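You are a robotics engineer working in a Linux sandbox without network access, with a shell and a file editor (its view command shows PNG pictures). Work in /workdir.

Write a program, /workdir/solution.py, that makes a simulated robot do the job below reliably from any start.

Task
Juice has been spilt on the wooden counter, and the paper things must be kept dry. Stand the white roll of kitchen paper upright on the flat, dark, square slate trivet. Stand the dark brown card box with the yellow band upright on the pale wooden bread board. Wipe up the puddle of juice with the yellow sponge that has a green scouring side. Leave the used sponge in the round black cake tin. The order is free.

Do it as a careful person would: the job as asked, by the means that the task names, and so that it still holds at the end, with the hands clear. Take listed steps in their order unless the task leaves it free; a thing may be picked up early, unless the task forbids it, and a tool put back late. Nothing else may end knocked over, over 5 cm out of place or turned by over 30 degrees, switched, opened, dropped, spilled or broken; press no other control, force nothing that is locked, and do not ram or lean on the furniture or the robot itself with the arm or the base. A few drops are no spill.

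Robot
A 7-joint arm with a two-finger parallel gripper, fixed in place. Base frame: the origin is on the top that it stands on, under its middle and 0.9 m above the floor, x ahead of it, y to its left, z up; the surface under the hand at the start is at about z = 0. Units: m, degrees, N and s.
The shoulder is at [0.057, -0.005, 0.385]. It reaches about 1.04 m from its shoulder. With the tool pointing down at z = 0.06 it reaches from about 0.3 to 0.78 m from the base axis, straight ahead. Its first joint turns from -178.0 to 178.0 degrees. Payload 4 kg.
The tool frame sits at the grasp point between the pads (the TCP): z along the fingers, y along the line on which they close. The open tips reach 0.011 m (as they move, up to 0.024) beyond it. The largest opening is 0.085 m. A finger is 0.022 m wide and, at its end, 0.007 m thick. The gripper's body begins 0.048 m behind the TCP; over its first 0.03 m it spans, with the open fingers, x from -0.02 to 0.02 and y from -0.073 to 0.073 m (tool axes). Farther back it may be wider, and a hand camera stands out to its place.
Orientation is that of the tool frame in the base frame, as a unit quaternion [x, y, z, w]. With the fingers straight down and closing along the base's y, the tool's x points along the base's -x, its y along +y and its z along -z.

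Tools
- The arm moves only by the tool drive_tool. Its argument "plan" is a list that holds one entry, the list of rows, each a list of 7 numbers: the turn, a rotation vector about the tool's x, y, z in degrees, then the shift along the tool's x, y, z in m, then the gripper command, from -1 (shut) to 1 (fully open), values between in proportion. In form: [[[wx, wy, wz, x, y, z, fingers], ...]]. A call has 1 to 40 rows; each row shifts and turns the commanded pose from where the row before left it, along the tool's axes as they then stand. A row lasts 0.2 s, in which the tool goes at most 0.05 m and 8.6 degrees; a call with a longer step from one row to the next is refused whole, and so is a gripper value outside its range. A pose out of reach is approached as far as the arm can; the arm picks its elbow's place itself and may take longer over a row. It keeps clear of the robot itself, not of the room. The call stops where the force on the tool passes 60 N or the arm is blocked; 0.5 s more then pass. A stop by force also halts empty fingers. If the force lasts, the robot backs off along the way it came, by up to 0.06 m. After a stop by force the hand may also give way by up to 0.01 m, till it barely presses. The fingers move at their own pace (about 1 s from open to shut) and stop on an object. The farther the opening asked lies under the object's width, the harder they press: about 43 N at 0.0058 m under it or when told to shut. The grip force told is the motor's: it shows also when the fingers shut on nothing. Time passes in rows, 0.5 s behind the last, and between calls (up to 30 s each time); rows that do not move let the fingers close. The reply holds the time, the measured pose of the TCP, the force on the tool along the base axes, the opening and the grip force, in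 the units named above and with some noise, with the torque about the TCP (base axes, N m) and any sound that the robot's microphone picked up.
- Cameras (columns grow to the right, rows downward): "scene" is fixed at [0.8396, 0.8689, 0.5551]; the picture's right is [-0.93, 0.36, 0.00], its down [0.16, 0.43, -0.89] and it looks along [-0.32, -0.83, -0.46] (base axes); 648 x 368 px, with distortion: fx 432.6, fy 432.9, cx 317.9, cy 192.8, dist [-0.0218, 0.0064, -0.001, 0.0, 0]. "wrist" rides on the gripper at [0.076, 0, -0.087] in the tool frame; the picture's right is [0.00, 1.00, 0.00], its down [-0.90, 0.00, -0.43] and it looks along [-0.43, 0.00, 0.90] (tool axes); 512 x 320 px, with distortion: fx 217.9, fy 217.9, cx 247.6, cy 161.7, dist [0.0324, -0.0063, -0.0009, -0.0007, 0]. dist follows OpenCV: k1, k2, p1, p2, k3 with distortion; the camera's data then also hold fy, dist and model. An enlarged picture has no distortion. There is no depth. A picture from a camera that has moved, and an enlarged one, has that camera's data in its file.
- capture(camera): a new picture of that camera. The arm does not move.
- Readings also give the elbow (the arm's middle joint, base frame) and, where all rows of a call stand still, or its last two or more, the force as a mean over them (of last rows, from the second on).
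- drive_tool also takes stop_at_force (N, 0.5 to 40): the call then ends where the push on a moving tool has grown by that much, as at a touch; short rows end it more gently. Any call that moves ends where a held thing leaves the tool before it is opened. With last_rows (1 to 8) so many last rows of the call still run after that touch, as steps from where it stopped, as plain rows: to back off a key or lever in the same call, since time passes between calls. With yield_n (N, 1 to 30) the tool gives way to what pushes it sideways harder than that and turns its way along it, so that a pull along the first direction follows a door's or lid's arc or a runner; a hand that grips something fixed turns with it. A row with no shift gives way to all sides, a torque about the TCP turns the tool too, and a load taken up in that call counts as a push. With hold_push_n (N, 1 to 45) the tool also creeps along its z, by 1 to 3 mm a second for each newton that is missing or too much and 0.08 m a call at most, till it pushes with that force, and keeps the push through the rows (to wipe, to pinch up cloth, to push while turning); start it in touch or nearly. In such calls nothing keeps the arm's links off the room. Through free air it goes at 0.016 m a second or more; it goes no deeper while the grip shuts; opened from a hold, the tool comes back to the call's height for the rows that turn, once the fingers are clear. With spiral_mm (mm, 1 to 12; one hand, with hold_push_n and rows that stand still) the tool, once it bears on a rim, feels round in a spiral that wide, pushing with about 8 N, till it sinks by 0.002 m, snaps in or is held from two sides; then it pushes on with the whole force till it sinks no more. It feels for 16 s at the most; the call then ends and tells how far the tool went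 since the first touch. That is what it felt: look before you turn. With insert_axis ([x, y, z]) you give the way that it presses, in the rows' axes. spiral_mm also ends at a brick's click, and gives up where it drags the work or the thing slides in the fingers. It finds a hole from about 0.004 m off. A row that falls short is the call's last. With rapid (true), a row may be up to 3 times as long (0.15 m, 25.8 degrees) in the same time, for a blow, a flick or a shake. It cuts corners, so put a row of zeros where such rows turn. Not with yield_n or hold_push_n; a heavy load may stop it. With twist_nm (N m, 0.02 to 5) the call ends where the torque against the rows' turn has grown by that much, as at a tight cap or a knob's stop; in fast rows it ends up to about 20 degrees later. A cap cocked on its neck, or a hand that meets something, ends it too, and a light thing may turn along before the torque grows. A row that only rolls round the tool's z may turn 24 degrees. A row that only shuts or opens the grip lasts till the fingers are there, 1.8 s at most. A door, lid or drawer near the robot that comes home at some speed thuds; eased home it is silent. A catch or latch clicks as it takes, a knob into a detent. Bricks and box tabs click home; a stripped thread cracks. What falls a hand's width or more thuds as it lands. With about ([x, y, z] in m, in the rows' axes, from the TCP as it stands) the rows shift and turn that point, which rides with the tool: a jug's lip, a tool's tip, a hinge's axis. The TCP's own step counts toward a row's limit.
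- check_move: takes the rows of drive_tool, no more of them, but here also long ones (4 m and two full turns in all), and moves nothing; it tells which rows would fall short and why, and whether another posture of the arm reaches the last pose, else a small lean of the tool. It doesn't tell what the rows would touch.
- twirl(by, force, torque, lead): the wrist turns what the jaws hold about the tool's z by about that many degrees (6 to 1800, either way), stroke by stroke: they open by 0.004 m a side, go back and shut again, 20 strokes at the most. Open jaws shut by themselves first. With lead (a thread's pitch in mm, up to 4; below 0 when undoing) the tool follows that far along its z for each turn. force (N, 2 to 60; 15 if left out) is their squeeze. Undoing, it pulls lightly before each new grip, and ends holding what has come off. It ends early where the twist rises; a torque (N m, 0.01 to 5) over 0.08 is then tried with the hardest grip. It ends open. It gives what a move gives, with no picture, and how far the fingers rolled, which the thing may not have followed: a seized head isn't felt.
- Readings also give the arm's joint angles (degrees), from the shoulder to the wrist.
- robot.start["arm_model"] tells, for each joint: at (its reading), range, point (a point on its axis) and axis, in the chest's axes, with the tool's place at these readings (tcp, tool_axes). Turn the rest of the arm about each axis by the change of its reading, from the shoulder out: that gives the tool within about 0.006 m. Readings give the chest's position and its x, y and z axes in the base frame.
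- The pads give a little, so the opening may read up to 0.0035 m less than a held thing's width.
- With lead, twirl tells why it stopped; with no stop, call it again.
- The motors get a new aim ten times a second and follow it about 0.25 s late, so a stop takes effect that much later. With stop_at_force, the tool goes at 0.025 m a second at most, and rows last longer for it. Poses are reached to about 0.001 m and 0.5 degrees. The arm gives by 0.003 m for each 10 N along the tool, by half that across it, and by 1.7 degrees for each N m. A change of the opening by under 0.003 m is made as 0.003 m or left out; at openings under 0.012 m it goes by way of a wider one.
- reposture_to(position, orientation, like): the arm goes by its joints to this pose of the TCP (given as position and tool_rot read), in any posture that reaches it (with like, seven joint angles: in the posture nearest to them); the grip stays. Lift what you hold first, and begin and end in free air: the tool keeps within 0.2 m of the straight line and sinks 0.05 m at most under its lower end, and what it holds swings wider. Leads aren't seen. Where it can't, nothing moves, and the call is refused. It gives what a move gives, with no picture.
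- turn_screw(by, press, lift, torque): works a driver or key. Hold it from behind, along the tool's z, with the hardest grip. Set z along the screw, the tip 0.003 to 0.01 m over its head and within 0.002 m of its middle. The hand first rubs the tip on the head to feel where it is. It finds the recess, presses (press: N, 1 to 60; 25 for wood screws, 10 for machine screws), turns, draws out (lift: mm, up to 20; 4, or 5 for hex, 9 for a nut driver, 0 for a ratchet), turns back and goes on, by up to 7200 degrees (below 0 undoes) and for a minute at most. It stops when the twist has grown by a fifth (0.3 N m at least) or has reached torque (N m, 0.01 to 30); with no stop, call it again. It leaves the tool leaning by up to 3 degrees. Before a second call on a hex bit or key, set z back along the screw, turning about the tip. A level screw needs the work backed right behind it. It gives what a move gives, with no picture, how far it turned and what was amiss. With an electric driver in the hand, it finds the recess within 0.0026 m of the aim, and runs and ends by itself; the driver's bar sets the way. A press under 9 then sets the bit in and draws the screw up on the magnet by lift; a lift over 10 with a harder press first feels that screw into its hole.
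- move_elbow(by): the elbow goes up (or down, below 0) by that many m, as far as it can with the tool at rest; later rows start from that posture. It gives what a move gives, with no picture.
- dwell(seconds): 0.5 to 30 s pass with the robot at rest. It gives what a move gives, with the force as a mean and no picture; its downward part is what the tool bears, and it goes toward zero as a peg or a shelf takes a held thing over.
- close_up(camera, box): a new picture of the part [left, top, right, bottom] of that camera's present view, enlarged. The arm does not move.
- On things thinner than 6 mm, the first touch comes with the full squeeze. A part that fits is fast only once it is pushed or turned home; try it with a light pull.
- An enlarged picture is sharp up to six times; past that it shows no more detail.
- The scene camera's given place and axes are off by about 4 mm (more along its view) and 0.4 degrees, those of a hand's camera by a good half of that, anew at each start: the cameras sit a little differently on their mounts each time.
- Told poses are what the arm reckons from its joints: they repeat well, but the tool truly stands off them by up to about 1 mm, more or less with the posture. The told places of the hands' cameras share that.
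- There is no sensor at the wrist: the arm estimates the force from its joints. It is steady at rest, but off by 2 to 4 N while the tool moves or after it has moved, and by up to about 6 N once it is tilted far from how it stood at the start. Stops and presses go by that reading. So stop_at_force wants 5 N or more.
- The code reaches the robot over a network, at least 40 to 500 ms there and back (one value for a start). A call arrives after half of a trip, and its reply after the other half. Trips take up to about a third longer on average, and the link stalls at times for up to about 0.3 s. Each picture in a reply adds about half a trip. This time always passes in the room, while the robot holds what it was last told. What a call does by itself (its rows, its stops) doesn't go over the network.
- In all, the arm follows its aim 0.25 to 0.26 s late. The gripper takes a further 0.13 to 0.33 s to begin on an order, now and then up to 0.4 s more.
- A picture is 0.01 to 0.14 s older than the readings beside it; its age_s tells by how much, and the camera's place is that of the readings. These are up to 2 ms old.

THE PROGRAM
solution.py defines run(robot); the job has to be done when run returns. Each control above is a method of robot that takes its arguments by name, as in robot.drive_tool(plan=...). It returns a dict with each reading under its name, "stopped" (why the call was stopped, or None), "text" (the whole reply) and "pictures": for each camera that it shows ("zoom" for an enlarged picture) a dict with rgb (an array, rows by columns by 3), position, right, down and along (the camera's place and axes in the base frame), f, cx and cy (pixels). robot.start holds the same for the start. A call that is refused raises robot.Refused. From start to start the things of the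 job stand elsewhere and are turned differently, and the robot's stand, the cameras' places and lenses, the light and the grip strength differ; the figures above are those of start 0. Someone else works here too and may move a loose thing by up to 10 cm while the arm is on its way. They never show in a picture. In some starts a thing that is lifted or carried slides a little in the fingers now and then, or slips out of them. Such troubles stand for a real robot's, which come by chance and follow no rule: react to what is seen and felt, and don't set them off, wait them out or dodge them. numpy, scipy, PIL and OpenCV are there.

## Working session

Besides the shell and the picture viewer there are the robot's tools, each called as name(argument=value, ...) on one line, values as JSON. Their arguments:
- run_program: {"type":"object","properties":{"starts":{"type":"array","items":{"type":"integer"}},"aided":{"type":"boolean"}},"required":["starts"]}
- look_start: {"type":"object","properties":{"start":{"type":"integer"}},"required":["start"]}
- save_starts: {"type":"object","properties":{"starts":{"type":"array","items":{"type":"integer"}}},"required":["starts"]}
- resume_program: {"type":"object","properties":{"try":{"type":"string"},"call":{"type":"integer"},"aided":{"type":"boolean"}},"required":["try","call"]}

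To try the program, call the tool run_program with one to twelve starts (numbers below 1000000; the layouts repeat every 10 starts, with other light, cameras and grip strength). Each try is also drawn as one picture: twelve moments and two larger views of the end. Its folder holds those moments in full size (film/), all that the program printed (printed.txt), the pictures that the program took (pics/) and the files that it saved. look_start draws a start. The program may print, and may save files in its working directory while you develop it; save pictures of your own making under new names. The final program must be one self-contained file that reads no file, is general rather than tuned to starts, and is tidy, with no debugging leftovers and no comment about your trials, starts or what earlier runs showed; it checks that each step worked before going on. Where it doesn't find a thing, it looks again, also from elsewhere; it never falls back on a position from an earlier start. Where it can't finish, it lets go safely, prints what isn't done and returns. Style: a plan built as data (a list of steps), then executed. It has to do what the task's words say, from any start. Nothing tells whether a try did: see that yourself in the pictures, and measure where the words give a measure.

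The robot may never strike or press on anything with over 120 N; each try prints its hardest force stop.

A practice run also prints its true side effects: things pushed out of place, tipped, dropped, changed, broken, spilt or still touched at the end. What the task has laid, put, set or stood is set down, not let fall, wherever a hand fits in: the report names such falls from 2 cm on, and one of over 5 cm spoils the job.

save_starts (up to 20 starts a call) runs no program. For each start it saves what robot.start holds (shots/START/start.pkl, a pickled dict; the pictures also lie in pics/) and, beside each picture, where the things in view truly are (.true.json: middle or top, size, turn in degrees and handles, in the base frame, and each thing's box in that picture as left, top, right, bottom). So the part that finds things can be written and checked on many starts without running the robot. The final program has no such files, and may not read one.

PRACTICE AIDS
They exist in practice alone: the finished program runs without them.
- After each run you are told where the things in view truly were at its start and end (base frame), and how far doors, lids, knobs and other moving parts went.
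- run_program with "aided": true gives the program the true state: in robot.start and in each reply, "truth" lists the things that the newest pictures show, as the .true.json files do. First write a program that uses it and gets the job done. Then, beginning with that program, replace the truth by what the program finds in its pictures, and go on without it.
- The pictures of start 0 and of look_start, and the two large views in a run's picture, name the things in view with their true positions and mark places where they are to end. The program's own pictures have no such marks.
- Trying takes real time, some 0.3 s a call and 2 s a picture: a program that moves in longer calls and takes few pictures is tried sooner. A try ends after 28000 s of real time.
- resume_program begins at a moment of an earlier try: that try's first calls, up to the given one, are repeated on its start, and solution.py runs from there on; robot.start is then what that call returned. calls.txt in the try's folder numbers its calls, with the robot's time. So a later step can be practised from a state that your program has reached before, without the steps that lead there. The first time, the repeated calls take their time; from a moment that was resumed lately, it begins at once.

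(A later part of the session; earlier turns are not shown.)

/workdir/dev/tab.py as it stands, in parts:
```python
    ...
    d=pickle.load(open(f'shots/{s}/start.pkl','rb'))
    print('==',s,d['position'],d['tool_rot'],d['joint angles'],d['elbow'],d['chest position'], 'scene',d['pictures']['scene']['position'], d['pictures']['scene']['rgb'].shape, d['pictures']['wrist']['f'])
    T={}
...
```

View /workdir/dev/m_scene_10.png

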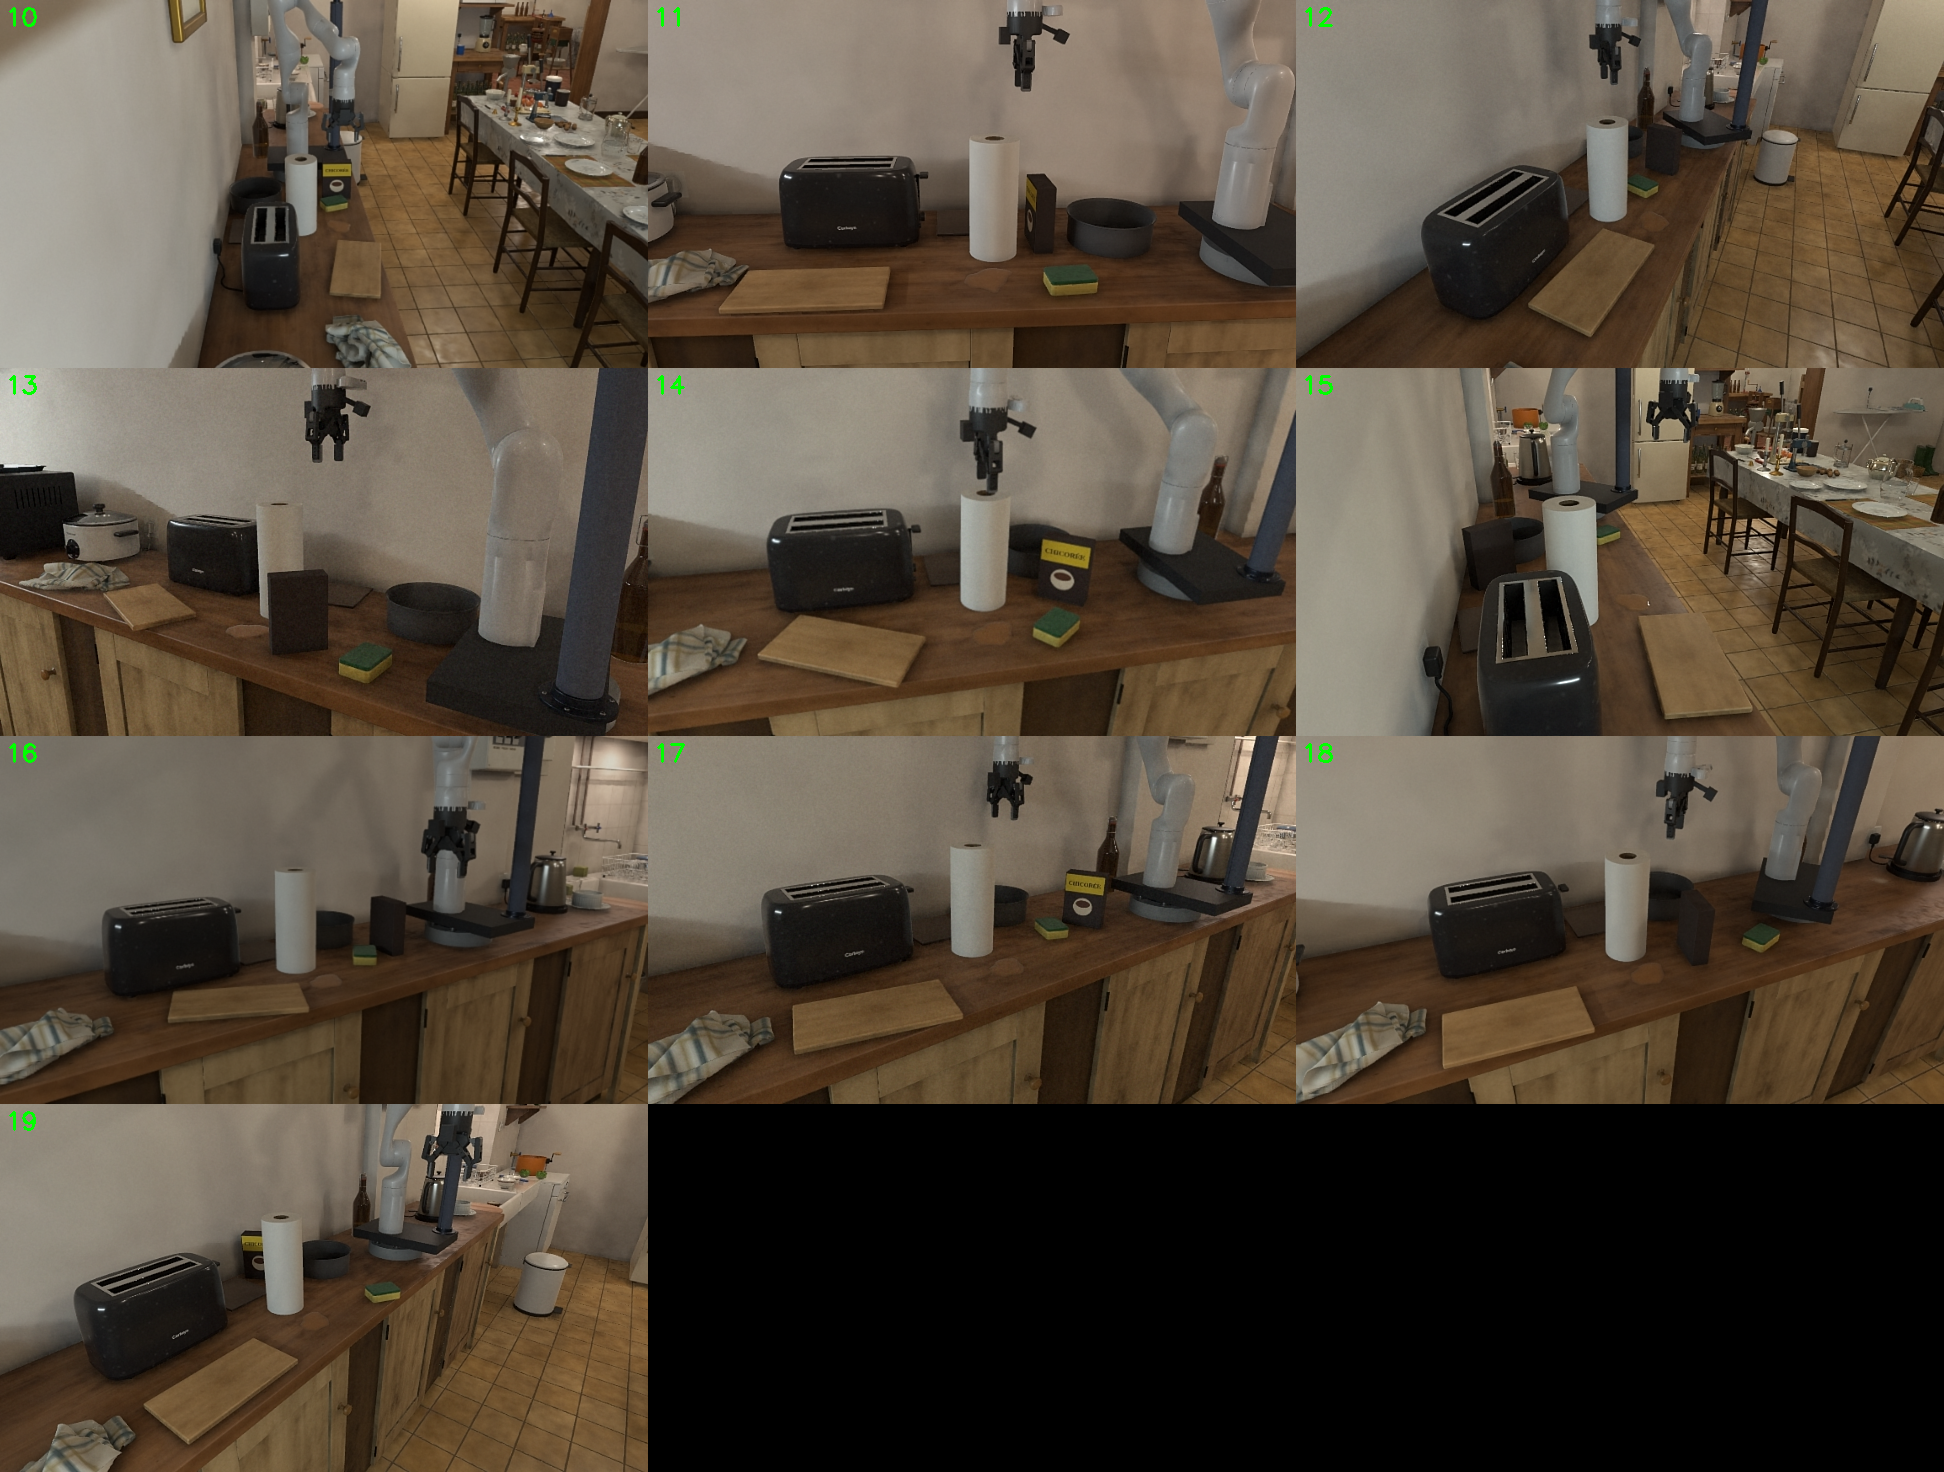

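View /workdir/dev/m_wrist_10.png

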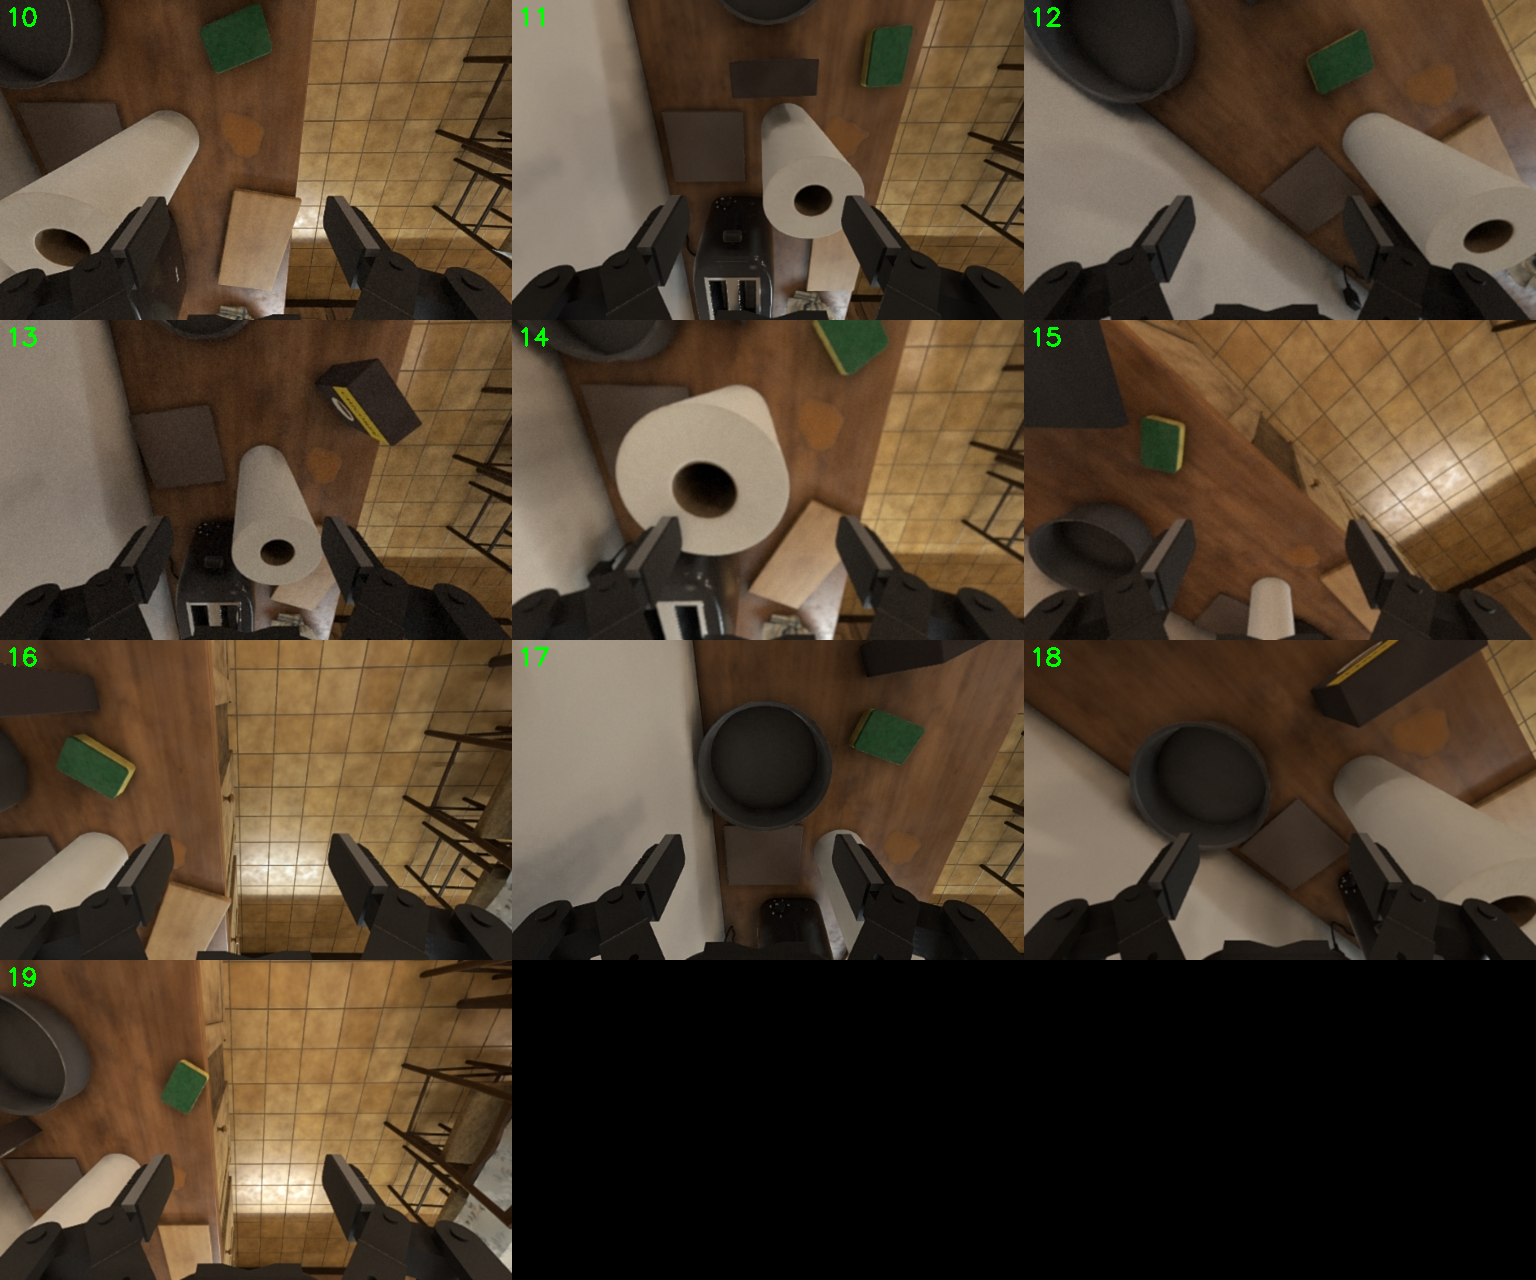

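```bash
cd /workdir; cat > solution.py <<'E'
import numpy as np, pickle, time
from scipy.spatial.transform import Rotation as Rot
def show(n,r):
    print('---',n, list(r.keys()), list(r.get('pictures',{}).keys())); print(r['text'])
def run(robot):
    print(dir(robot)); print(robot.start.get('truth'))
    r=robot.drive_tool(plan=[[[0,0,0,0,0,-0.04,1]]*3]); show('up',r)
    r=robot.drive_tool(plan=[[[0,0,8,0.04,0,0,1]]*2]); show('turnshift',r)
    r=robot.drive_tool(plan=[[[0,0,0,0,0,0,1]]*2]); show('still',r)
    r=robot.check_move(plan=[[[0,0,0,-0.6,0,0,1]]]); show('check',r); print({k:v for k,v in r.items() if k not in('pictures','text')})
    r=robot.check_move(plan=[[[0,0,0,-0.05,0,0,1]]]); show('check',r)
    r=robot.capture(camera='wrist'); show('cap',r)
    r=robot.close_up(camera='wrist',box=[128,40,384,200]); show('zoom',r)
    print({k:(v if k!='rgb' else v.shape) for k,v in r['pictures']['zoom'].items()})
    r=robot.close_up(camera='wrist',box=[0,0,512,320]); show('zoom',r)
    print({k:(v if k!='rgb' else v.shape) for k,v in r['pictures']['zoom'].items()})
    r=robot.close_up(camera='scene',box=[260,150,480,290]); show('zoom',r)
    print({k:(v if k!='rgb' else v.shape) for k,v in r['pictures']['zoom'].items()})
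    r=robot.move_elbow(by=0.1); show('elbow',r)
    r=robot.reposture_to(position=[0.45,0.05,0.48],orientation=[0,1,0,0],like=[0,10,0,80,0,80,90]); show('repost',r)
    r=robot.drive_tool(plan=[[[0,0,0,0,0,0,-1]]]); show('shut',r)
    r=robot.drive_tool(plan=[[[0,0,0,0,0,0,0]]]); show('half',r)
    print(r.get('truth'))
E
```

```text
(no output)
```

run_program(starts=[0], aided=true)

```text
start 0: the program ran to its end; ended at 13 s after 13 calls; force stops 0; side effects: table sponge was laid on the spill, not wiped over it; picture: runs/002_start0/film.png
truly, at the start (base frame, m): kitchen roll middle [0.504, 0.0, 0.135], turned 180.0 degrees; trivet middle [0.52, -0.17, 0.004], turned 180.0 degrees; chicory box middle [0.253, 0.151, 0.08], turned 89.0 degrees; bread board middle [0.776, 0.165, 0.007], turned 169.0 degrees; sponge middle [0.341, 0.133, 0.016]; cake tin middle [0.3, -0.17, 0.038], turned -180.0 degrees; toaster lever middle [0.78, -0.1, 0.125], slid to -0.0 (shut 0.0, open 0.076); toaster middle [0.811, -0.1, 0.095], turned -90.0 degrees
truly, at the end (base frame, m): kitchen roll middle [0.504, 0.0, 0.135], turned 180.0 degrees; trivet middle [0.52, -0.17, 0.004], turned 180.0 degrees; chicory box middle [0.253, 0.151, 0.08], turned 89.0 degrees; bread board middle [0.776, 0.165, 0.007], turned 169.0 degrees; sponge middle [0.341, 0.133, 0.016]; cake tin middle [0.3, -0.17, 0.038], turned -180.0 degrees
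truly, parts that move: toaster lever slides from 0 (shut) to 76 (open) mm: -0 at the start, -0 to -0 on the way, -0 at the end
e: 0.1
joint angles: [-39.5, 24.8, -73.6, 79.1, 23.7, 93.4, 148.7]
elbow: [0.1858, -0.1168, 0.769]
chest position: [0.0001, 0.0001, 0.3848]
chest axes: [[1.0, 0.0, 0.0], [0.0, 1.0, 0.0], [0.0, 0.0, 1.0]]
--- shut ['stopped', 'text', 'clock', 'position', 'tool_rot', 'contact_force', 'mean force', 'torque', 'opening', 'grip_force', 'joint angles', 'elbow', "joints allow a turn about the tool's z of", 'chest position', 'chest axes', 'truth', 'pictures'] []
clock: 11.7
position: [0.4498, 0.0503, 0.4798]
tool_rot: [0.002, 1.0, -0.001, -0.003]
contact_force: [0.4, 0.2, -1.5]
mean force: [0.44, 0.17, -1.56]
torque: [-0.12, 0.12, -0.12]
opening: 0.0
grip_force: 34.3
joint angles: [-39.5, 24.8, -73.5, 79.1, 23.7, 93.4, 148.7]
elbow: [0.186, -0.116, 0.7689]
joints allow a turn about the tool's z of: [350.0, -50.0]
chest position: [0.0001, 0.0001, 0.3848]
chest axes: [[1.0, 0.0, 0.0], [0.0, 1.0, 0.0], [0.0, 0.0, 1.0]]
--- half ['stopped', 'text', 'clock', 'position', 'tool_rot', 'contact_force', 'mean force', 'torque', 'opening', 'grip_force', 'joint angles', 'elbow', "joints allow a turn about the tool's z of", 'chest position', 'chest axes', 'truth', 'pictures'] []
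clock: 13.3
position: [0.4499, 0.0503, 0.4798]
tool_rot: [0.002, 1.0, -0.001, -0.003]
contact_force: [0.4, 0.2, -1.5]
mean force: [0.45, 0.17, -1.55]
torque: [-0.11, 0.11, -0.11]
opening: 0.0425
grip_force: 0.1
joint angles: [-39.5, 24.8, -73.5, 79.1, 23.7, 93.4, 148.7]
elbow: [0.186, -0.116, 0.7689]
joints allow a turn about the tool's z of: [350.0, -50.0]
chest position: [0.0001, 0.0001, 0.3848]
chest axes: [[1.0, 0.0, 0.0], [0.0, 1.0, 0.0], [0.0, 0.0, 1.0]]
[{'name': 'kitchen roll', 'centre': [0.504, 0.0, 0.135], 'size': [0.11, 0.11, 0.27], 'yaw': 180.0, 'tilt': 0, 'foot_top_z': [0.0, 0.27]}, {'name': 'trivet', 'centre': [0.52, -0.17, 0.004], 'size': [0.17, 0.17, 0.008], 'yaw': 180.0, 'tilt': 0, 'foot_top_z': [0.0, 0.008]}, {'name': 'chicory box', 'centre': [0.253, 0.151, 0.08], 'size': [0.115, 0.045, 0.16], 'yaw': 89.0, 'tilt': 0, 'foot_top_z': [0.0, 0.16]}, {'name': 'bread board', 'centre': [0.776, 0.165, 0.007], 'size': [0.3, 0.15, 0.014], 'yaw': 169.0, 'tilt': 0, 'foot_top_z': [0.0, 0.014]}, {'name': 'sponge', 'centre': [0.341, 0.133, 0.016], 'corners': [[0.328, 0.081, 0.029], [0.384, 0.101, 0.003], [0.354, 0.185, 0.003], [0.298, 0.165, 0.017]], 'top_z': 0.032}, {'name': 'cake tin', 'centre': [0.3, -0.17, 0.038], 'size': [0.21, 0.207, 0.075], 'yaw': -180.0, 'tilt': 0, 'foot_top_z': [0.0, 0.075]}]
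```

```bash
cd /workdir; ls -R runs; cat runs/002_start0/calls.txt; head -c 9000 runs/002_start0/printed.txt | grep -v chest
```

```text
runs:
002_start0

runs/002_start0:
calls.txt
film
film.png
pics
printed.txt
solution.py

runs/002_start0/film:
00_0s.png
01_0s.png
02_6s.png
03_6s.png
04_6s.png
05_6s.png
06_12s.png
07_12s.png
08_12s.png
09_12s.png
10_13s.png
11_13s.png

runs/002_start0/pics:
000_scene.json
000_scene.png
000_wrist.json
000_wrist.png
006_wrist.json
006_wrist.png
007_zoom.json
007_zoom.png
008_zoom.json
008_zoom.png
009_zoom.json
009_zoom.png
1 1.2 s drive_tool
2 2.2 s drive_tool
3 3.3 s drive_tool
4 3.4 s check_move
5 3.5 s check_move
6 3.7 s capture
7 3.9 s close_up
8 4.1 s close_up
9 4.3 s close_up
10 6.4 s move_elbow
11 9.6 s reposture_to
12 11.7 s drive_tool
13 13.3 s drive_tool
['Refused', '__class__', '__delattr__', '__dict__', '__dir__', '__doc__', '__eq__', '__firstlineno__', '__format__', '__ge__', '__getattr__', '__getattribute__', '__getstate__', '__gt__', '__hash__', '__init__', '__init_subclass__', '__le__', '__lt__', '__module__', '__ne__', '__new__', '__reduce__', '__reduce_ex__', '__repr__', '__setattr__', '__sizeof__', '__static_attributes__', '__str__', '__subclasshook__', '__weakref__', '_answer', '_n', 'start']
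[{'name': 'kitchen roll', 'centre': [0.504, 0.0, 0.135], 'size': [0.11, 0.11, 0.27], 'yaw': 180.0, 'tilt': 0, 'foot_top_z': [0.0, 0.27]}, {'name': 'trivet', 'centre': [0.52, -0.17, 0.004], 'size': [0.17, 0.17, 0.008], 'yaw': 180.0, 'tilt': 0, 'foot_top_z': [0.0, 0.008]}, {'name': 'chicory box', 'centre': [0.253, 0.151, 0.08], 'size': [0.115, 0.045, 0.16], 'yaw': 89.0, 'tilt': 0, 'foot_top_z': [0.0, 0.16]}, {'name': 'bread board', 'centre': [0.776, 0.165, 0.007], 'size': [0.3, 0.15, 0.014], 'yaw': 169.0, 'tilt': 0, 'foot_top_z': [0.0, 0.014]}, {'name': 'sponge', 'centre': [0.341, 0.133, 0.016], 'corners': [[0.328, 0.081, 0.029], [0.384, 0.101, 0.003], [0.354, 0.185, 0.003], [0.298, 0.165, 0.017]], 'top_z': 0.032}, {'name': 'cake tin', 'centre': [0.3, -0.17, 0.038], 'size': [0.21, 0.207, 0.075], 'yaw': -180.0, 'tilt': 0, 'foot_top_z': [0.0, 0.075]}, {'name': 'toaster lever', 'centre': [0.78, -0.1, 0.125], 'handles': [[0.631, -0.1, 0.163]], 'moves': 'slides', 'axis': [0.0, 0.0, -1.0], 'now': -0.0, 'shut_open': [0.0, 0.076]}, {'name': 'toaster', 'centre': [0.811, -0.1, 0.095], 'size': [0.17, 0.33, 0.19], 'yaw': -90.0, 'tilt': 0, 'foot_top_z': [0.0, 0.19]}]
clock: 1.2
position: [0.4967, 0.0293, 0.4601]
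tool_rot: [0.0, 1.0, 0.0, 0.001]
contact_force: [-0.2, -0.5, -1.7]
torque: [0.03, 0.06, -0.05]
opening: 0.085
grip_force: 0.1
joint angles: [-30.4, 25.4, -55.4, 74.9, 20.7, 89.9, 157.8]
elbow: [0.2069, -0.0961, 0.7669]
joints allow a turn about the tool's z of: [360.0, -50.0]
clock: 2.2
position: [0.4165, 0.0344, 0.46]
tool_rot: [0.142, 0.99, -0.002, 0.002]
contact_force: [0.3, 0.1, -2.9]
torque: [-0.03, 0.09, -0.11]
opening: 0.085
grip_force: 0.1
joint angles: [-39.6, 11.6, -55.3, 88.8, 10.0, 84.4, 147.6]
elbow: [0.1161, -0.0569, 0.7979]
joints allow a turn about the tool's z of: [330.0, -80.0]
clock: 3.3
position: [0.417, 0.0345, 0.4599]
tool_rot: [0.14, 0.99, -0.002, 0.0]
contact_force: [0.2, 0.1, -3.2]
mean force: [0.25, 0.13, -3.15]
torque: [-0.02, 0.08, -0.09]
opening: 0.085
grip_force: 0.1
joint angles: [-39.4, 12.0, -55.3, 88.5, 10.0, 84.7, 147.6]
elbow: [0.1192, -0.059, 0.797]
joints allow a turn about the tool's z of: [330.0, -80.0]
--- check ['stopped', 'text', 'would fall short', 'truth', 'pictures'] []
would fall short: row 1 (row 1: joint 6 at its end (1 is at the shoulder); short by 0.323 m and 0.0 degrees; no clear posture reaches the last pose from here)
{'stopped': None, 'would fall short': 'row 1 (row 1: joint 6 at its end (1 is at the shoulder); short by 0.323 m and 0.0 degrees; no clear posture reaches the last pose from here)', 'truth': [{'name': 'kitchen roll', 'centre': [0.504, 0.0, 0.135], 'size': [0.11, 0.11, 0.27], 'yaw': 180.0, 'tilt': 0, 'foot_top_z': [0.0, 0.27]}, {'name': 'trivet', 'centre': [0.52, -0.17, 0.004], 'size': [0.17, 0.17, 0.008], 'yaw': 180.0, 'tilt': 0, 'foot_top_z': [0.0, 0.008]}, {'name': 'chicory box', 'centre': [0.253, 0.151, 0.08], 'size': [0.115, 0.045, 0.16], 'yaw': 89.0, 'tilt': 0, 'foot_top_z': [0.0, 0.16]}, {'name': 'bread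 board', 'centre': [0.776, 0.165, 0.007], 'size': [0.3, 0.15, 0.014], 'yaw': 169.0, 'tilt': 0, 'foot_top_z': [0.0, 0.014]}, {'name': 'sponge', 'centre': [0.341, 0.133, 0.016], 'corners': [[0.328, 0.081, 0.029], [0.384, 0.101, 0.003], [0.354, 0.185, 0.003], [0.298, 0.165, 0.017]], 'top_z': 0.032}, {'name': 'cake tin', 'centre': [0.3, -0.17, 0.038], 'size': [0.21, 0.207, 0.075], 'yaw': -180.0, 'tilt': 0, 'foot_top_z': [0.0, 0.075]}]}
--- check ['stopped', 'text', 'every row is in reach', 'truth', 'pictures'] []
every row is in reach
--- cap ['stopped', 'text', 'taken', 'truth', 'pictures'] ['wrist']
taken
--- zoom ['stopped', 'text', '2.02 times; it has an f, cx and cy of its own', 'truth', 'pictures'] ['zoom']
2.02 times; it has an f, cx and cy of its own
{'position': array([0.3443, 0.0566, 0.547 ]), 'right': array([ 0.2781,  0.9605, -0.0041]), 'down': array([ 0.8674, -0.2493,  0.4306]), 'along': array([ 0.4126, -0.1233, -0.9025]), 'f': 439.5, 'cx': 239.1, 'cy': 242.7, 'age_s': 0.039, 'rgb': (320, 512, 3)}
--- zoom ['stopped', 'text', '1.02 times; it has an f, cx and cy of its own', 'truth', 'pictures'] ['zoom']
1.02 times; it has an f, cx and cy of its own
{'position': array([0.3443, 0.0566, 0.5471]), 'right': array([ 0.278 ,  0.9606, -0.0042]), 'down': array([ 0.8675, -0.2492,  0.4306]), 'along': array([ 0.4126, -0.1233, -0.9025]), 'f': 221.3, 'cx': 249.0, 'cy': 161.3, 'age_s': 0.017, 'rgb': (320, 512, 3)}
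--- zoom ['stopped', 'text', '2.65 times; it has an f, cx and cy of its own', 'truth', 'pictures'] ['zoom']
2.65 times; it has an f, cx and cy of its own
{'position': array([0.8396, 0.8689, 0.5551]), 'right': array([-0.9331,  0.3597,  0.    ]), 'down': array([ 0.1642,  0.426 , -0.8897]), 'along': array([-0.32  , -0.8301, -0.4566]), 'f': 1146.1, 'cx': 185.0, 'cy': 113.3, 'age_s': 0.042, 'rgb': (372, 648, 3)}
clock: 6.4
position: [0.4163, 0.0345, 0.4607]
tool_rot: [0.14, 0.99, -0.002, 0.0]
contact_force: [0.0, -0.2, -3.3]
torque: [0.03, 0.01, -0.11]
opening: 0.085
grip_force: 0.1
joint angles: [-13.3, 7.3, -21.7, 89.2, 2.9, 84.1, 155.3]
elbow: [0.1083, -0.0171, 0.8029]
out of reach, approached as far as the arm can: row 1
clock: 9.6
position: [0.4498, 0.0502, 0.48]
tool_rot: [0.002, 1.0, -0.001, -0.003]
contact_force: [0.4, 0.2, -1.5]
torque: [-0.12, 0.11, -0.11]
opening: 0.085
grip_force: 0.1
joint angles: [-39.5, 24.8, -73.6, 79.1, 23.7, 93.4, 148.7]
elbow: [0.1858, -0.1168, 0.769]
clock: 11.7
position: [0.4498, 0.0503, 0.4798]
tool_rot: [0.002, 1.0, -0.001, -0.003]
contact_force: [0.4, 0.2, -1.5]
mean force: [0.44, 0.17, -1.56]
torque: [-0.12, 0.12, -0.12]
opening: 0.0
grip_force: 34.3
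joint angles: [-39.5, 24.8, -73.5, 79.1, 23.7, 93.4, 148.7]
elbow: [0.186, -0.116, 0.7689]
joints allow a turn about the tool's z of: [350.0, -50.0]
clock: 13.3
position: [0.4499, 0.0503, 0.4798]
tool_rot: [0.002, 1.0, -0.001, -0.003]
contact_force: [0.4, 0.2, -1.5]
mean force: [0.45, 0.17, -1.55]
torque: [-0.11, 0.11, -0.11]
opening: 0.0425
grip_force: 0.1
joint angles: [-39.5, 24.8, -73.5, 79.1, 23.7, 93.4, 148.7]
elbow: [0.186, -0.116, 0.7689]
joints allow a turn about the tool's z of: [350.0, -50.0]
```

View /workdir/runs/002_start0/film.png

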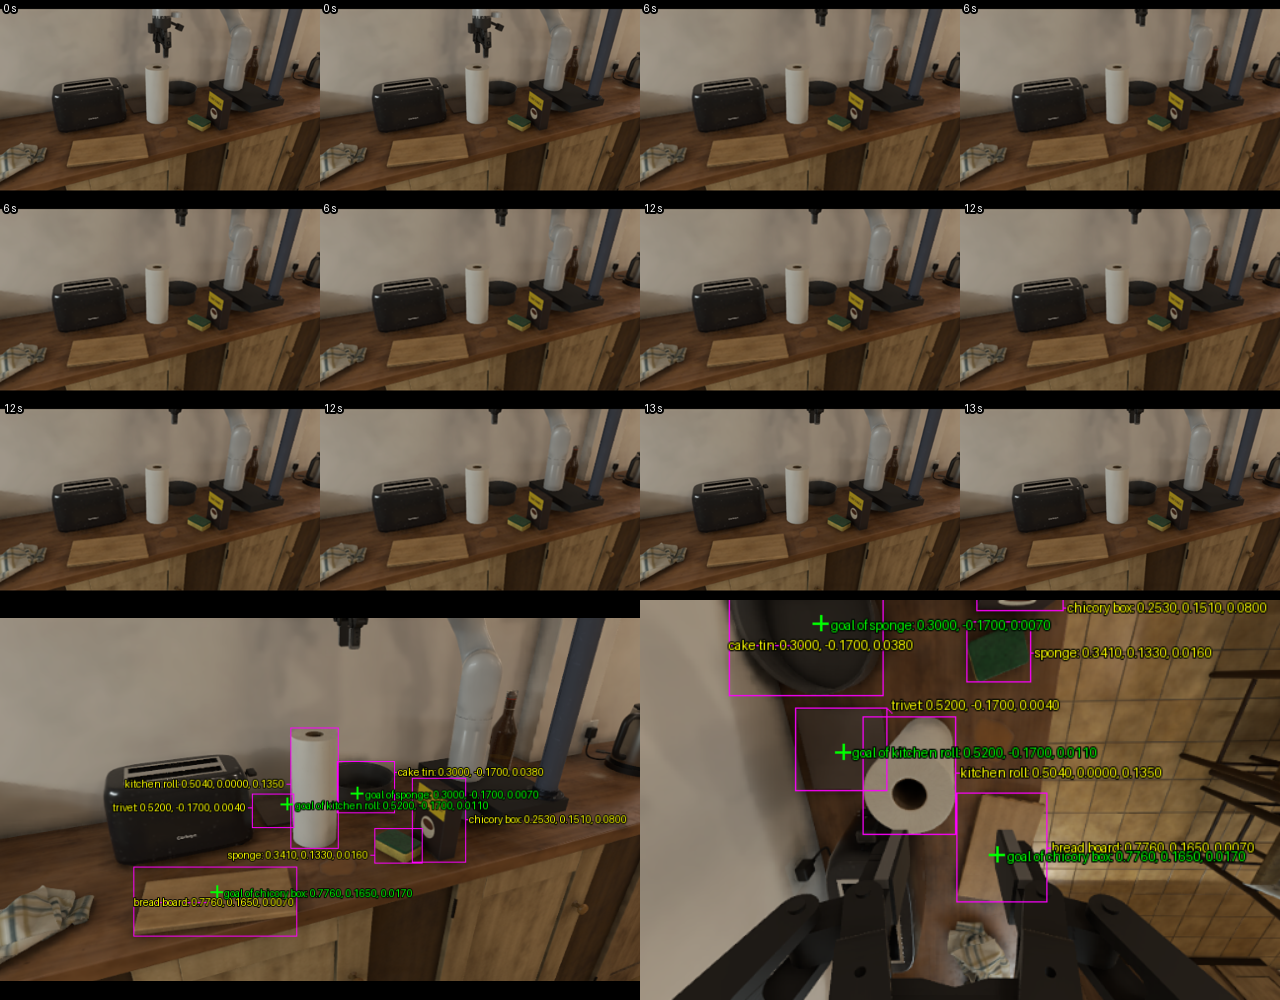

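```bash
cd /workdir; cat > solution.py <<'E'
import numpy as np, pickle, time
from scipy.spatial.transform import Rotation as Rot
def Rz(a): return Rot.from_euler('z',a,degrees=True)
DOWN=Rot.from_euler('x',180,degrees=True)   # tool x along +x
def ori(yaw,tilt=0,tdir=0):
    ax=np.array([np.sin(np.radians(tdir)),-np.cos(np.radians(tdir)),0])
    return Rot.from_rotvec(ax*np.radians(tilt))*Rz(yaw)*DOWN
class A:
    def __init__(s,robot): s.r=robot; s.st=robot.start; s.g=1
    def go(s,*wps,**kw):
        p=np.array(s.st['position']); R=Rot.from_quat(s.st['tool_rot']); rows=[]
        for q,Q in wps:
            q=np.array(q,float); rv=(R.inv()*Q).as_rotvec()
            n=int(max(1,np.ceil(np.linalg.norm(q-p)/0.04),np.ceil(np.degrees(np.linalg.norm(rv))/8)))
            d=(q-p)/n
            for i in range(n):
                rows.append([*map(float,np.degrees(rv/n)),*map(float,R.inv().apply(d)),s.g]); R=R*Rot.from_rotvec(rv/n)
            p=q
        for i in range(0,len(rows),40):
            s.st=s.r.drive_tool(plan=[rows[i:i+40]],**kw)
            if s.st['stopped']: print('STOP',s.st['stopped']); break
        print(np.round(p,3),s.st['position'],s.st['joint angles'],s.st['elbow'],s.st['clock'],[l for l in s.st['text'].split('\n') if 'reach' in l])
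def run(robot):
    a=A(robot); T={t['name']:t for t in robot.start['truth']}
    roll=np.array(T['kitchen roll']['centre'])
    th=45 if roll[1]>0.25 else 0
    c,s=np.cos(np.radians(th)),np.sin(np.radians(th))
    vr=-s*roll[0]+c*roll[1]
    P=lambda u,v,z:np.array([c*u-s*(v+vr),s*u+c*(v+vr),z])
    out=[]
    def snap(n):
        r=robot.capture(camera='wrist'); out.append(dict(name=n,pic=r['pictures']['wrist'],truth=r.get('truth'),st={k:v for k,v in a.st.items() if k not in('pictures','truth')}))
    p=np.array(a.st['position']); q7=a.st['joint angles'][6]
    a.go(((p[0],p[1],0.46),ori(180)))
    snap('up')
    if q7<0: a.go((P(0.42,0.02,0.48),ori(200)),(P(0.42,0.02,0.48),ori(300)),(P(0.42,0.02,0.48),ori(th+40)),(P(0.42,0.02,0.48),ori(th+90)))
    for n,u,v,z,tilt,tdir in [('near',0.33,0.0,0.48,15,130),('wall',0.5,-0.10,0.48,8,90),('far',0.72,0.03,0.48,25,25),('room',0.5,0.16,0.48,0,0),('base',0.30,0.12,0.45,0,0)]:
        a.go((P(u,v,z),ori(th+90,tilt,th+tdir))); snap(n)
    pickle.dump(dict(views=out,start=robot.start),open('survey.pkl','wb'))
E
```

```text
(no output)
```

run_program(starts=[0,5,7,8,9], aided=true)

```text
start 0: the program ran to its end; ended at 13 s after 12 calls; force stops 0; side effects: table sponge was laid on the spill, not wiped over it; picture: runs/003_start0/film.png
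truly, at the start (base frame, m): kitchen roll middle [0.504, 0.0, 0.135], turned 180.0 degrees; trivet middle [0.52, -0.17, 0.004], turned 180.0 degrees; chicory box middle [0.253, 0.151, 0.08], turned 89.0 degrees; bread board middle [0.776, 0.165, 0.007], turned 169.0 degrees; sponge middle [0.341, 0.133, 0.016]; cake tin middle [0.3, -0.17, 0.038], turned -180.0 degrees; toaster lever middle [0.78, -0.1, 0.125], slid to -0.0 (shut 0.0, open 0.076); toaster middle [0.811, -0.1, 0.095], turned -90.0 degrees
truly, at the end (base frame, m): kitchen roll middle [0.504, 0.0, 0.135], turned 180.0 degrees; trivet middle [0.52, -0.17, 0.004], turned 180.0 degrees; chicory box middle [0.253, 0.151, 0.08], turned 89.0 degrees; bread board middle [0.776, 0.165, 0.007], turned 169.0 degrees; sponge middle [0.341, 0.133, 0.016]; cake tin middle [0.3, -0.17, 0.038], turned -180.0 degrees
truly, parts that move: toaster lever slides from 0 (shut) to 76 (open) mm: -0 at the start, -0 to -0 on the way, -0 at the end
[0.496 0.029 0.46 ] [0.4967, 0.0294, 0.4598] [-30.4, 25.4, -55.4, 74.9, 20.7, 89.9, 157.8] [0.2069, -0.0961, 0.7669] 1.2 []
[0.33 0.   0.48] [0.3294, 0.0, 0.4805] [-45.1, 3.4, -36.0, 92.0, -7.9, 96.6, 98.6] [0.07, -0.02, 0.805] 4.4 []
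[ 0.5  -0.1   0.48] [0.501, -0.0998, 0.4798] [-38.8, 24.5, -35.1, 66.7, 5.8, 93.9, 96.7] [0.1891, -0.112, 0.769] 6.4 []
[0.72 0.03 0.48] [0.7195, 0.0304, 0.4794] [-16.8, 36.3, -32.8, 52.1, 11.7, 72.1, 82.0] [0.2939, -0.0772, 0.7262] 8.8 []
[0.5  0.16 0.48] [0.4985, 0.1587, 0.4797] [1.0, 23.9, -32.0, 66.3, 12.8, 92.7, 59.9] [0.2271, -0.003, 0.7709] 11.0 []
[0.3  0.12 0.45] [0.3006, 0.119, 0.4498] [-9.9, -6.3, -31.1, 103.3, -3.4, 81.9, 69.4] [0.01, 0.0019, 0.803] 13.1 []

start 5: the program ran to its end; ended at 25 s after 14 calls; force stops 0; side effects: table sponge was laid on the spill, not wiped over it; picture: runs/003_start5/film.png
truly, at the start (base frame, m): kitchen roll middle [0.595, 0.441, 0.135], turned -47.0 degrees; trivet middle [0.711, 0.32, 0.004], turned 144.0 degrees; chicory box middle [0.571, 0.156, 0.08], turned -13.0 degrees; bread board middle [0.606, 0.722, 0.007], turned -142.0 degrees; sponge middle [0.169, 0.235, 0.016]; cake tin middle [0.402, 0.054, 0.038], turned 126.0 degrees; apple juice bottle stopper middle [0.17, -0.212, 0.266], turned -135.0 degrees; apple juice bottle middle [0.17, -0.212, 0.128], turned -135.0 degrees
truly, at the end (base frame, m): kitchen roll middle [0.595, 0.441, 0.135], turned -47.0 degrees; trivet middle [0.711, 0.32, 0.004], turned 144.0 degrees; chicory box middle [0.571, 0.156, 0.08], turned -13.0 degrees; bread board middle [0.606, 0.722, 0.007], turned -142.0 degrees; sponge middle [0.169, 0.235, 0.016]; cake tin middle [0.402, 0.054, 0.038], turned 126.0 degrees
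[ 0.375 -0.038  0.46 ] [0.3746, -0.0371, 0.4601] [-123.8, -36.5, -66.5, 94.8, -33.7, 99.5, -124.4] [0.1939, 0.2171, 0.7201] 1.3 []
[0.36  0.234 0.48 ] [0.3598, 0.2336, 0.4808] [-90.6, -27.2, -92.3, 81.3, -27.4, 96.9, 129.7] [0.0499, 0.1979, 0.7558] 12.7 []
[0.31  0.156 0.48 ] [0.3091, 0.1564, 0.48] [-99.9, -21.4, -95.5, 86.5, -22.2, 106.4, 138.3] [0.0749, 0.1591, 0.7741] 14.3 []
[0.501 0.206 0.48 ] [0.5019, 0.2055, 0.4789] [-132.4, -38.7, -109.6, 56.6, -42.5, 111.2, 140.1] [0.2302, 0.2071, 0.7089] 16.8 []
[0.565 0.453 0.48 ] [0.5648, 0.4541, 0.481] [-125.4, -46.0, -114.2, 44.2, -64.1, 92.4, 118.5] [0.2262, 0.2582, 0.673] 19.9 []
[0.317 0.39  0.48 ] [0.3174, 0.3887, 0.4813] [-88.5, -36.5, -100.5, 65.2, -37.1, 103.6, 110.4] [0.04, 0.255, 0.719] 22.6 []
[0.204 0.22  0.45 ] [0.2913, 0.3515, 0.4734] [-80.0, -32.3, -96.1, 75.5, -32.7, 99.1, 112.2] [0.0078, 0.2239, 0.7369] 24.4 ["out of reach, approached as far as the arm can: row 2 (row 2: the arm would meet the robot's body; short by 0.023 m and 0.0 degrees)"]

start 7: the program ran to its end; ended at 15 s after 12 calls; force stops 0; side effects: table sponge was laid on the spill, not wiped over it; picture: runs/003_start7/film.png
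truly, at the start (base frame, m): kitchen roll middle [0.704, -0.1, 0.135], turned 180.0 degrees; trivet middle [0.72, -0.27, 0.004], turned 180.0 degrees; chicory box middle [0.319, -0.067, 0.08], turned 117.0 degrees; bread board middle [1.037, 0.061, 0.007], turned -12.0 degrees; sponge middle [0.453, -0.066, 0.016]; cake tin middle [0.5, -0.27, 0.038], turned 180.0 degrees
truly, at the end (base frame, m): kitchen roll middle [0.704, -0.1, 0.135], turned 180.0 degrees; trivet middle [0.72, -0.27, 0.004], turned 180.0 degrees; chicory box middle [0.319, -0.067, 0.08], turned 117.0 degrees; bread board middle [1.037, 0.061, 0.007], turned -12.0 degrees; sponge middle [0.453, -0.066, 0.016]; cake tin middle [0.5, -0.27, 0.038], turned 180.0 degrees
[0.471 0.271 0.46 ] [0.471, 0.2711, 0.4604] [19.3, 27.0, -25.0, 63.7, 11.0, 91.3, 138.3] [0.2401, 0.057, 0.7611] 1.4 []
[ 0.33 -0.1   0.48] [0.3298, -0.1002, 0.4808] [-23.5, 6.3, 3.8, 87.9, -6.1, 99.8, 117.2] [0.101, -0.0238, 0.8029] 4.8 []
[ 0.5  -0.2   0.48] [0.5008, -0.2006, 0.4805] [-25.2, 26.9, 7.3, 58.3, -10.2, 99.2, 120.8] [0.2299, -0.0859, 0.76] 6.7 []
[ 0.72 -0.07  0.48] [0.7201, -0.0715, 0.4799] [-12.3, 35.1, 2.2, 49.1, -16.9, 76.1, 104.6] [0.296, -0.0569, 0.7288] 9.8 []
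[0.5  0.06 0.48] [0.501, 0.06, 0.48] [10.5, 18.0, 4.2, 71.3, -1.1, 90.7, 83.7] [0.1891, 0.0179, 0.7849] 12.8 []
[0.3  0.02 0.45] [0.2997, 0.0202, 0.4491] [8.6, -10.0, 3.3, 107.4, 0.5, 82.4, 84.4] [-0.011, -0.016, 0.7988] 14.9 []

start 8: the program ran to its end; ended at 17 s after 12 calls; force stops 0; side effects: table sponge was laid on the spill, not wiped over it; picture: runs/003_start8/film.png
truly, at the start (base frame, m): kitchen roll middle [0.414, 0.44, 0.135], turned 137.0 degrees; trivet middle [0.559, 0.318, 0.004], turned -135.0 degrees; chicory box middle [0.245, 0.388, 0.08], turned -56.0 degrees; bread board middle [0.528, 0.797, 0.007], turned -139.0 degrees; sponge middle [0.079, 0.264, 0.016]; cake tin middle [0.403, 0.163, 0.038], turned -135.0 degrees; toaster cancel button middle [0.576, 0.477, 0.038], slid to -0.0 (shut 0.0, open 0.002); toaster browning dial middle [0.616, 0.432, 0.038], turned to 100.0 degrees (shut 0.0, open 250.0); toaster lever middle [0.693, 0.551, 0.125], slid to -0.0 (shut 0.0, open 0.076)
truly, at the end (base frame, m): kitchen roll middle [0.414, 0.44, 0.135], turned 137.0 degrees; trivet middle [0.559, 0.318, 0.004], turned -135.0 degrees; chicory box middle [0.245, 0.388, 0.08], turned -56.0 degrees; bread board middle [0.528, 0.797, 0.007], turned -139.0 degrees; sponge middle [0.079, 0.264, 0.016]; cake tin middle [0.403, 0.163, 0.038], turned -135.0 degrees
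truly, parts that move: toaster cancel button slides from 0 (shut) to 2 (open) mm: -0 at the start, -0 to -0 on the way, -0 at the end; toaster browning dial turns from 0 (shut) to 250 (open) degrees: 100 at the start, 100 to 100 on the way, 100 at the end; toaster lever slides from 0 (shut) to 76 (open) mm: -0 at the start, -0 to -0 on the way, -0 at the end
[0.424 0.308 0.46 ] [0.4239, 0.3072, 0.4594] [31.9, 23.4, -13.4, 67.7, 5.3, 89.5, 135.8] [0.2041, 0.0831, 0.7721] 1.3 []
[0.22  0.246 0.48 ] [0.2198, 0.2474, 0.4806] [34.2, 4.0, -11.7, 90.7, -10.8, 94.9, 89.0] [0.0861, 0.0109, 0.805] 4.0 []
[0.411 0.296 0.48 ] [0.4119, 0.2959, 0.4794] [31.1, 21.6, -5.4, 66.9, -6.2, 93.2, 98.6] [0.195, 0.075, 0.7759] 6.4 []
[0.475 0.543 0.48 ] [0.4769, 0.542, 0.482] [46.1, 36.2, -5.6, 47.2, -4.8, 73.0, 85.3] [0.2361, 0.1749, 0.725] 9.9 []
[0.227 0.48  0.48 ] [0.2278, 0.4807, 0.4794] [67.0, 28.0, -6.9, 56.4, 3.2, 95.6, 62.1] [0.142, 0.1788, 0.7569] 13.4 []
[0.114 0.31  0.45 ] [0.1142, 0.3087, 0.4492] [69.7, 0.3, -10.2, 98.2, 0.1, 81.0, 55.1] [0.066, -0.001, 0.8061] 15.9 []

start 9: the program ran to its end; ended at 24 s after 13 calls; force stops 0; side effects: table sponge was laid on the spill, not wiped over it; picture: runs/003_start9/film.png
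truly, at the start (base frame, m): kitchen roll middle [0.63, -0.037, 0.135], turned 6.0 degrees; trivet middle [0.67, -0.22, 0.004], turned 180.0 degrees; chicory box middle [0.52, -0.245, 0.08], turned 121.0 degrees; bread board middle [0.97, 0.104, 0.007], turned -180.0 degrees; sponge middle [0.399, 0.162, 0.016]; cake tin middle [0.333, -0.126, 0.038], turned 2.0 degrees; apple juice bottle stopper middle [-0.08, -0.22, 0.266], turned 180.0 degrees; apple juice bottle middle [-0.08, -0.22, 0.128], turned 180.0 degrees
truly, at the end (base frame, m): kitchen roll middle [0.63, -0.037, 0.135], turned 6.0 degrees; trivet middle [0.67, -0.22, 0.004], turned 180.0 degrees; chicory box middle [0.52, -0.245, 0.08], turned 121.0 degrees; bread board middle [0.97, 0.104, 0.007], turned -180.0 degrees; sponge middle [0.399, 0.162, 0.016]; cake tin middle [0.333, -0.126, 0.038], turned 2.0 degrees
truly, parts that move: toaster lever slides from 0 (shut) to 76 (open) mm: -0 at the start, -0 to -0 on the way, -0 at the end
[ 0.3   -0.227  0.46 ] [0.3002, -0.2269, 0.4611] [-36.2, 2.1, 7.8, 94.3, -0.3, 83.4, -136.0] [0.07, -0.014, 0.8049] 1.6 []
[ 0.42  -0.017  0.48 ] [0.4207, -0.0176, 0.4792] [-35.2, 9.2, -38.4, 85.1, 5.5, 87.8, 87.0] [0.1081, -0.0418, 0.8009] 10.7 []
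[ 0.33  -0.037  0.48 ] [0.3298, -0.0368, 0.4813] [-47.2, 4.6, -32.6, 90.6, -6.4, 97.7, 104.0] [0.0759, -0.027, 0.8051] 12.1 []
[ 0.5   -0.137  0.48 ] [0.4997, -0.1369, 0.4795] [-39.6, 25.3, -30.0, 64.4, 4.5, 95.0, 102.2] [0.192, -0.1172, 0.7668] 14.9 []
[ 0.72  -0.007  0.48 ] [0.7209, -0.0067, 0.4792] [-19.2, 36.4, -29.5, 51.0, 7.6, 72.9, 87.7] [0.292, -0.0868, 0.7251] 18.4 []
[0.5   0.123 0.48 ] [0.5007, 0.1233, 0.4797] [-3.1, 22.7, -30.7, 67.7, 11.6, 92.5, 64.7] [0.219, -0.015, 0.774] 21.6 []
[0.3   0.083 0.45 ] [0.2998, 0.0822, 0.4501] [-14.8, -8.5, -27.5, 105.0, -4.0, 82.4, 77.9] [-0.005, 0.0111, 0.801] 23.9 []
```

```bash
cd /workdir; cat > dev/m2.py <<'E'
import pickle,cv2,numpy as np,sys
rows=[]
for d in sys.argv[2:]:
    D=pickle.load(open(d+'/survey.pkl','rb'))
    ims=[v['pic']['rgb'][:,:,::-1].copy() for v in D['views']]
    for im,v in zip(ims,D['views']): cv2.putText(im,d[-3:]+v['name'],(5,315),0,0.5,(0,255,0),1)
    rows+= [np.hstack(ims[:3]),np.hstack(ims[3:6])]
cv2.imwrite(sys.argv[1],np.vstack(rows))
E
python3 dev/m2.py dev/a.png runs/003_start0 runs/003_start7;python3 dev/m2.py dev/b.png runs/003_start8 runs/003_start9
```

```text
(no output)
```

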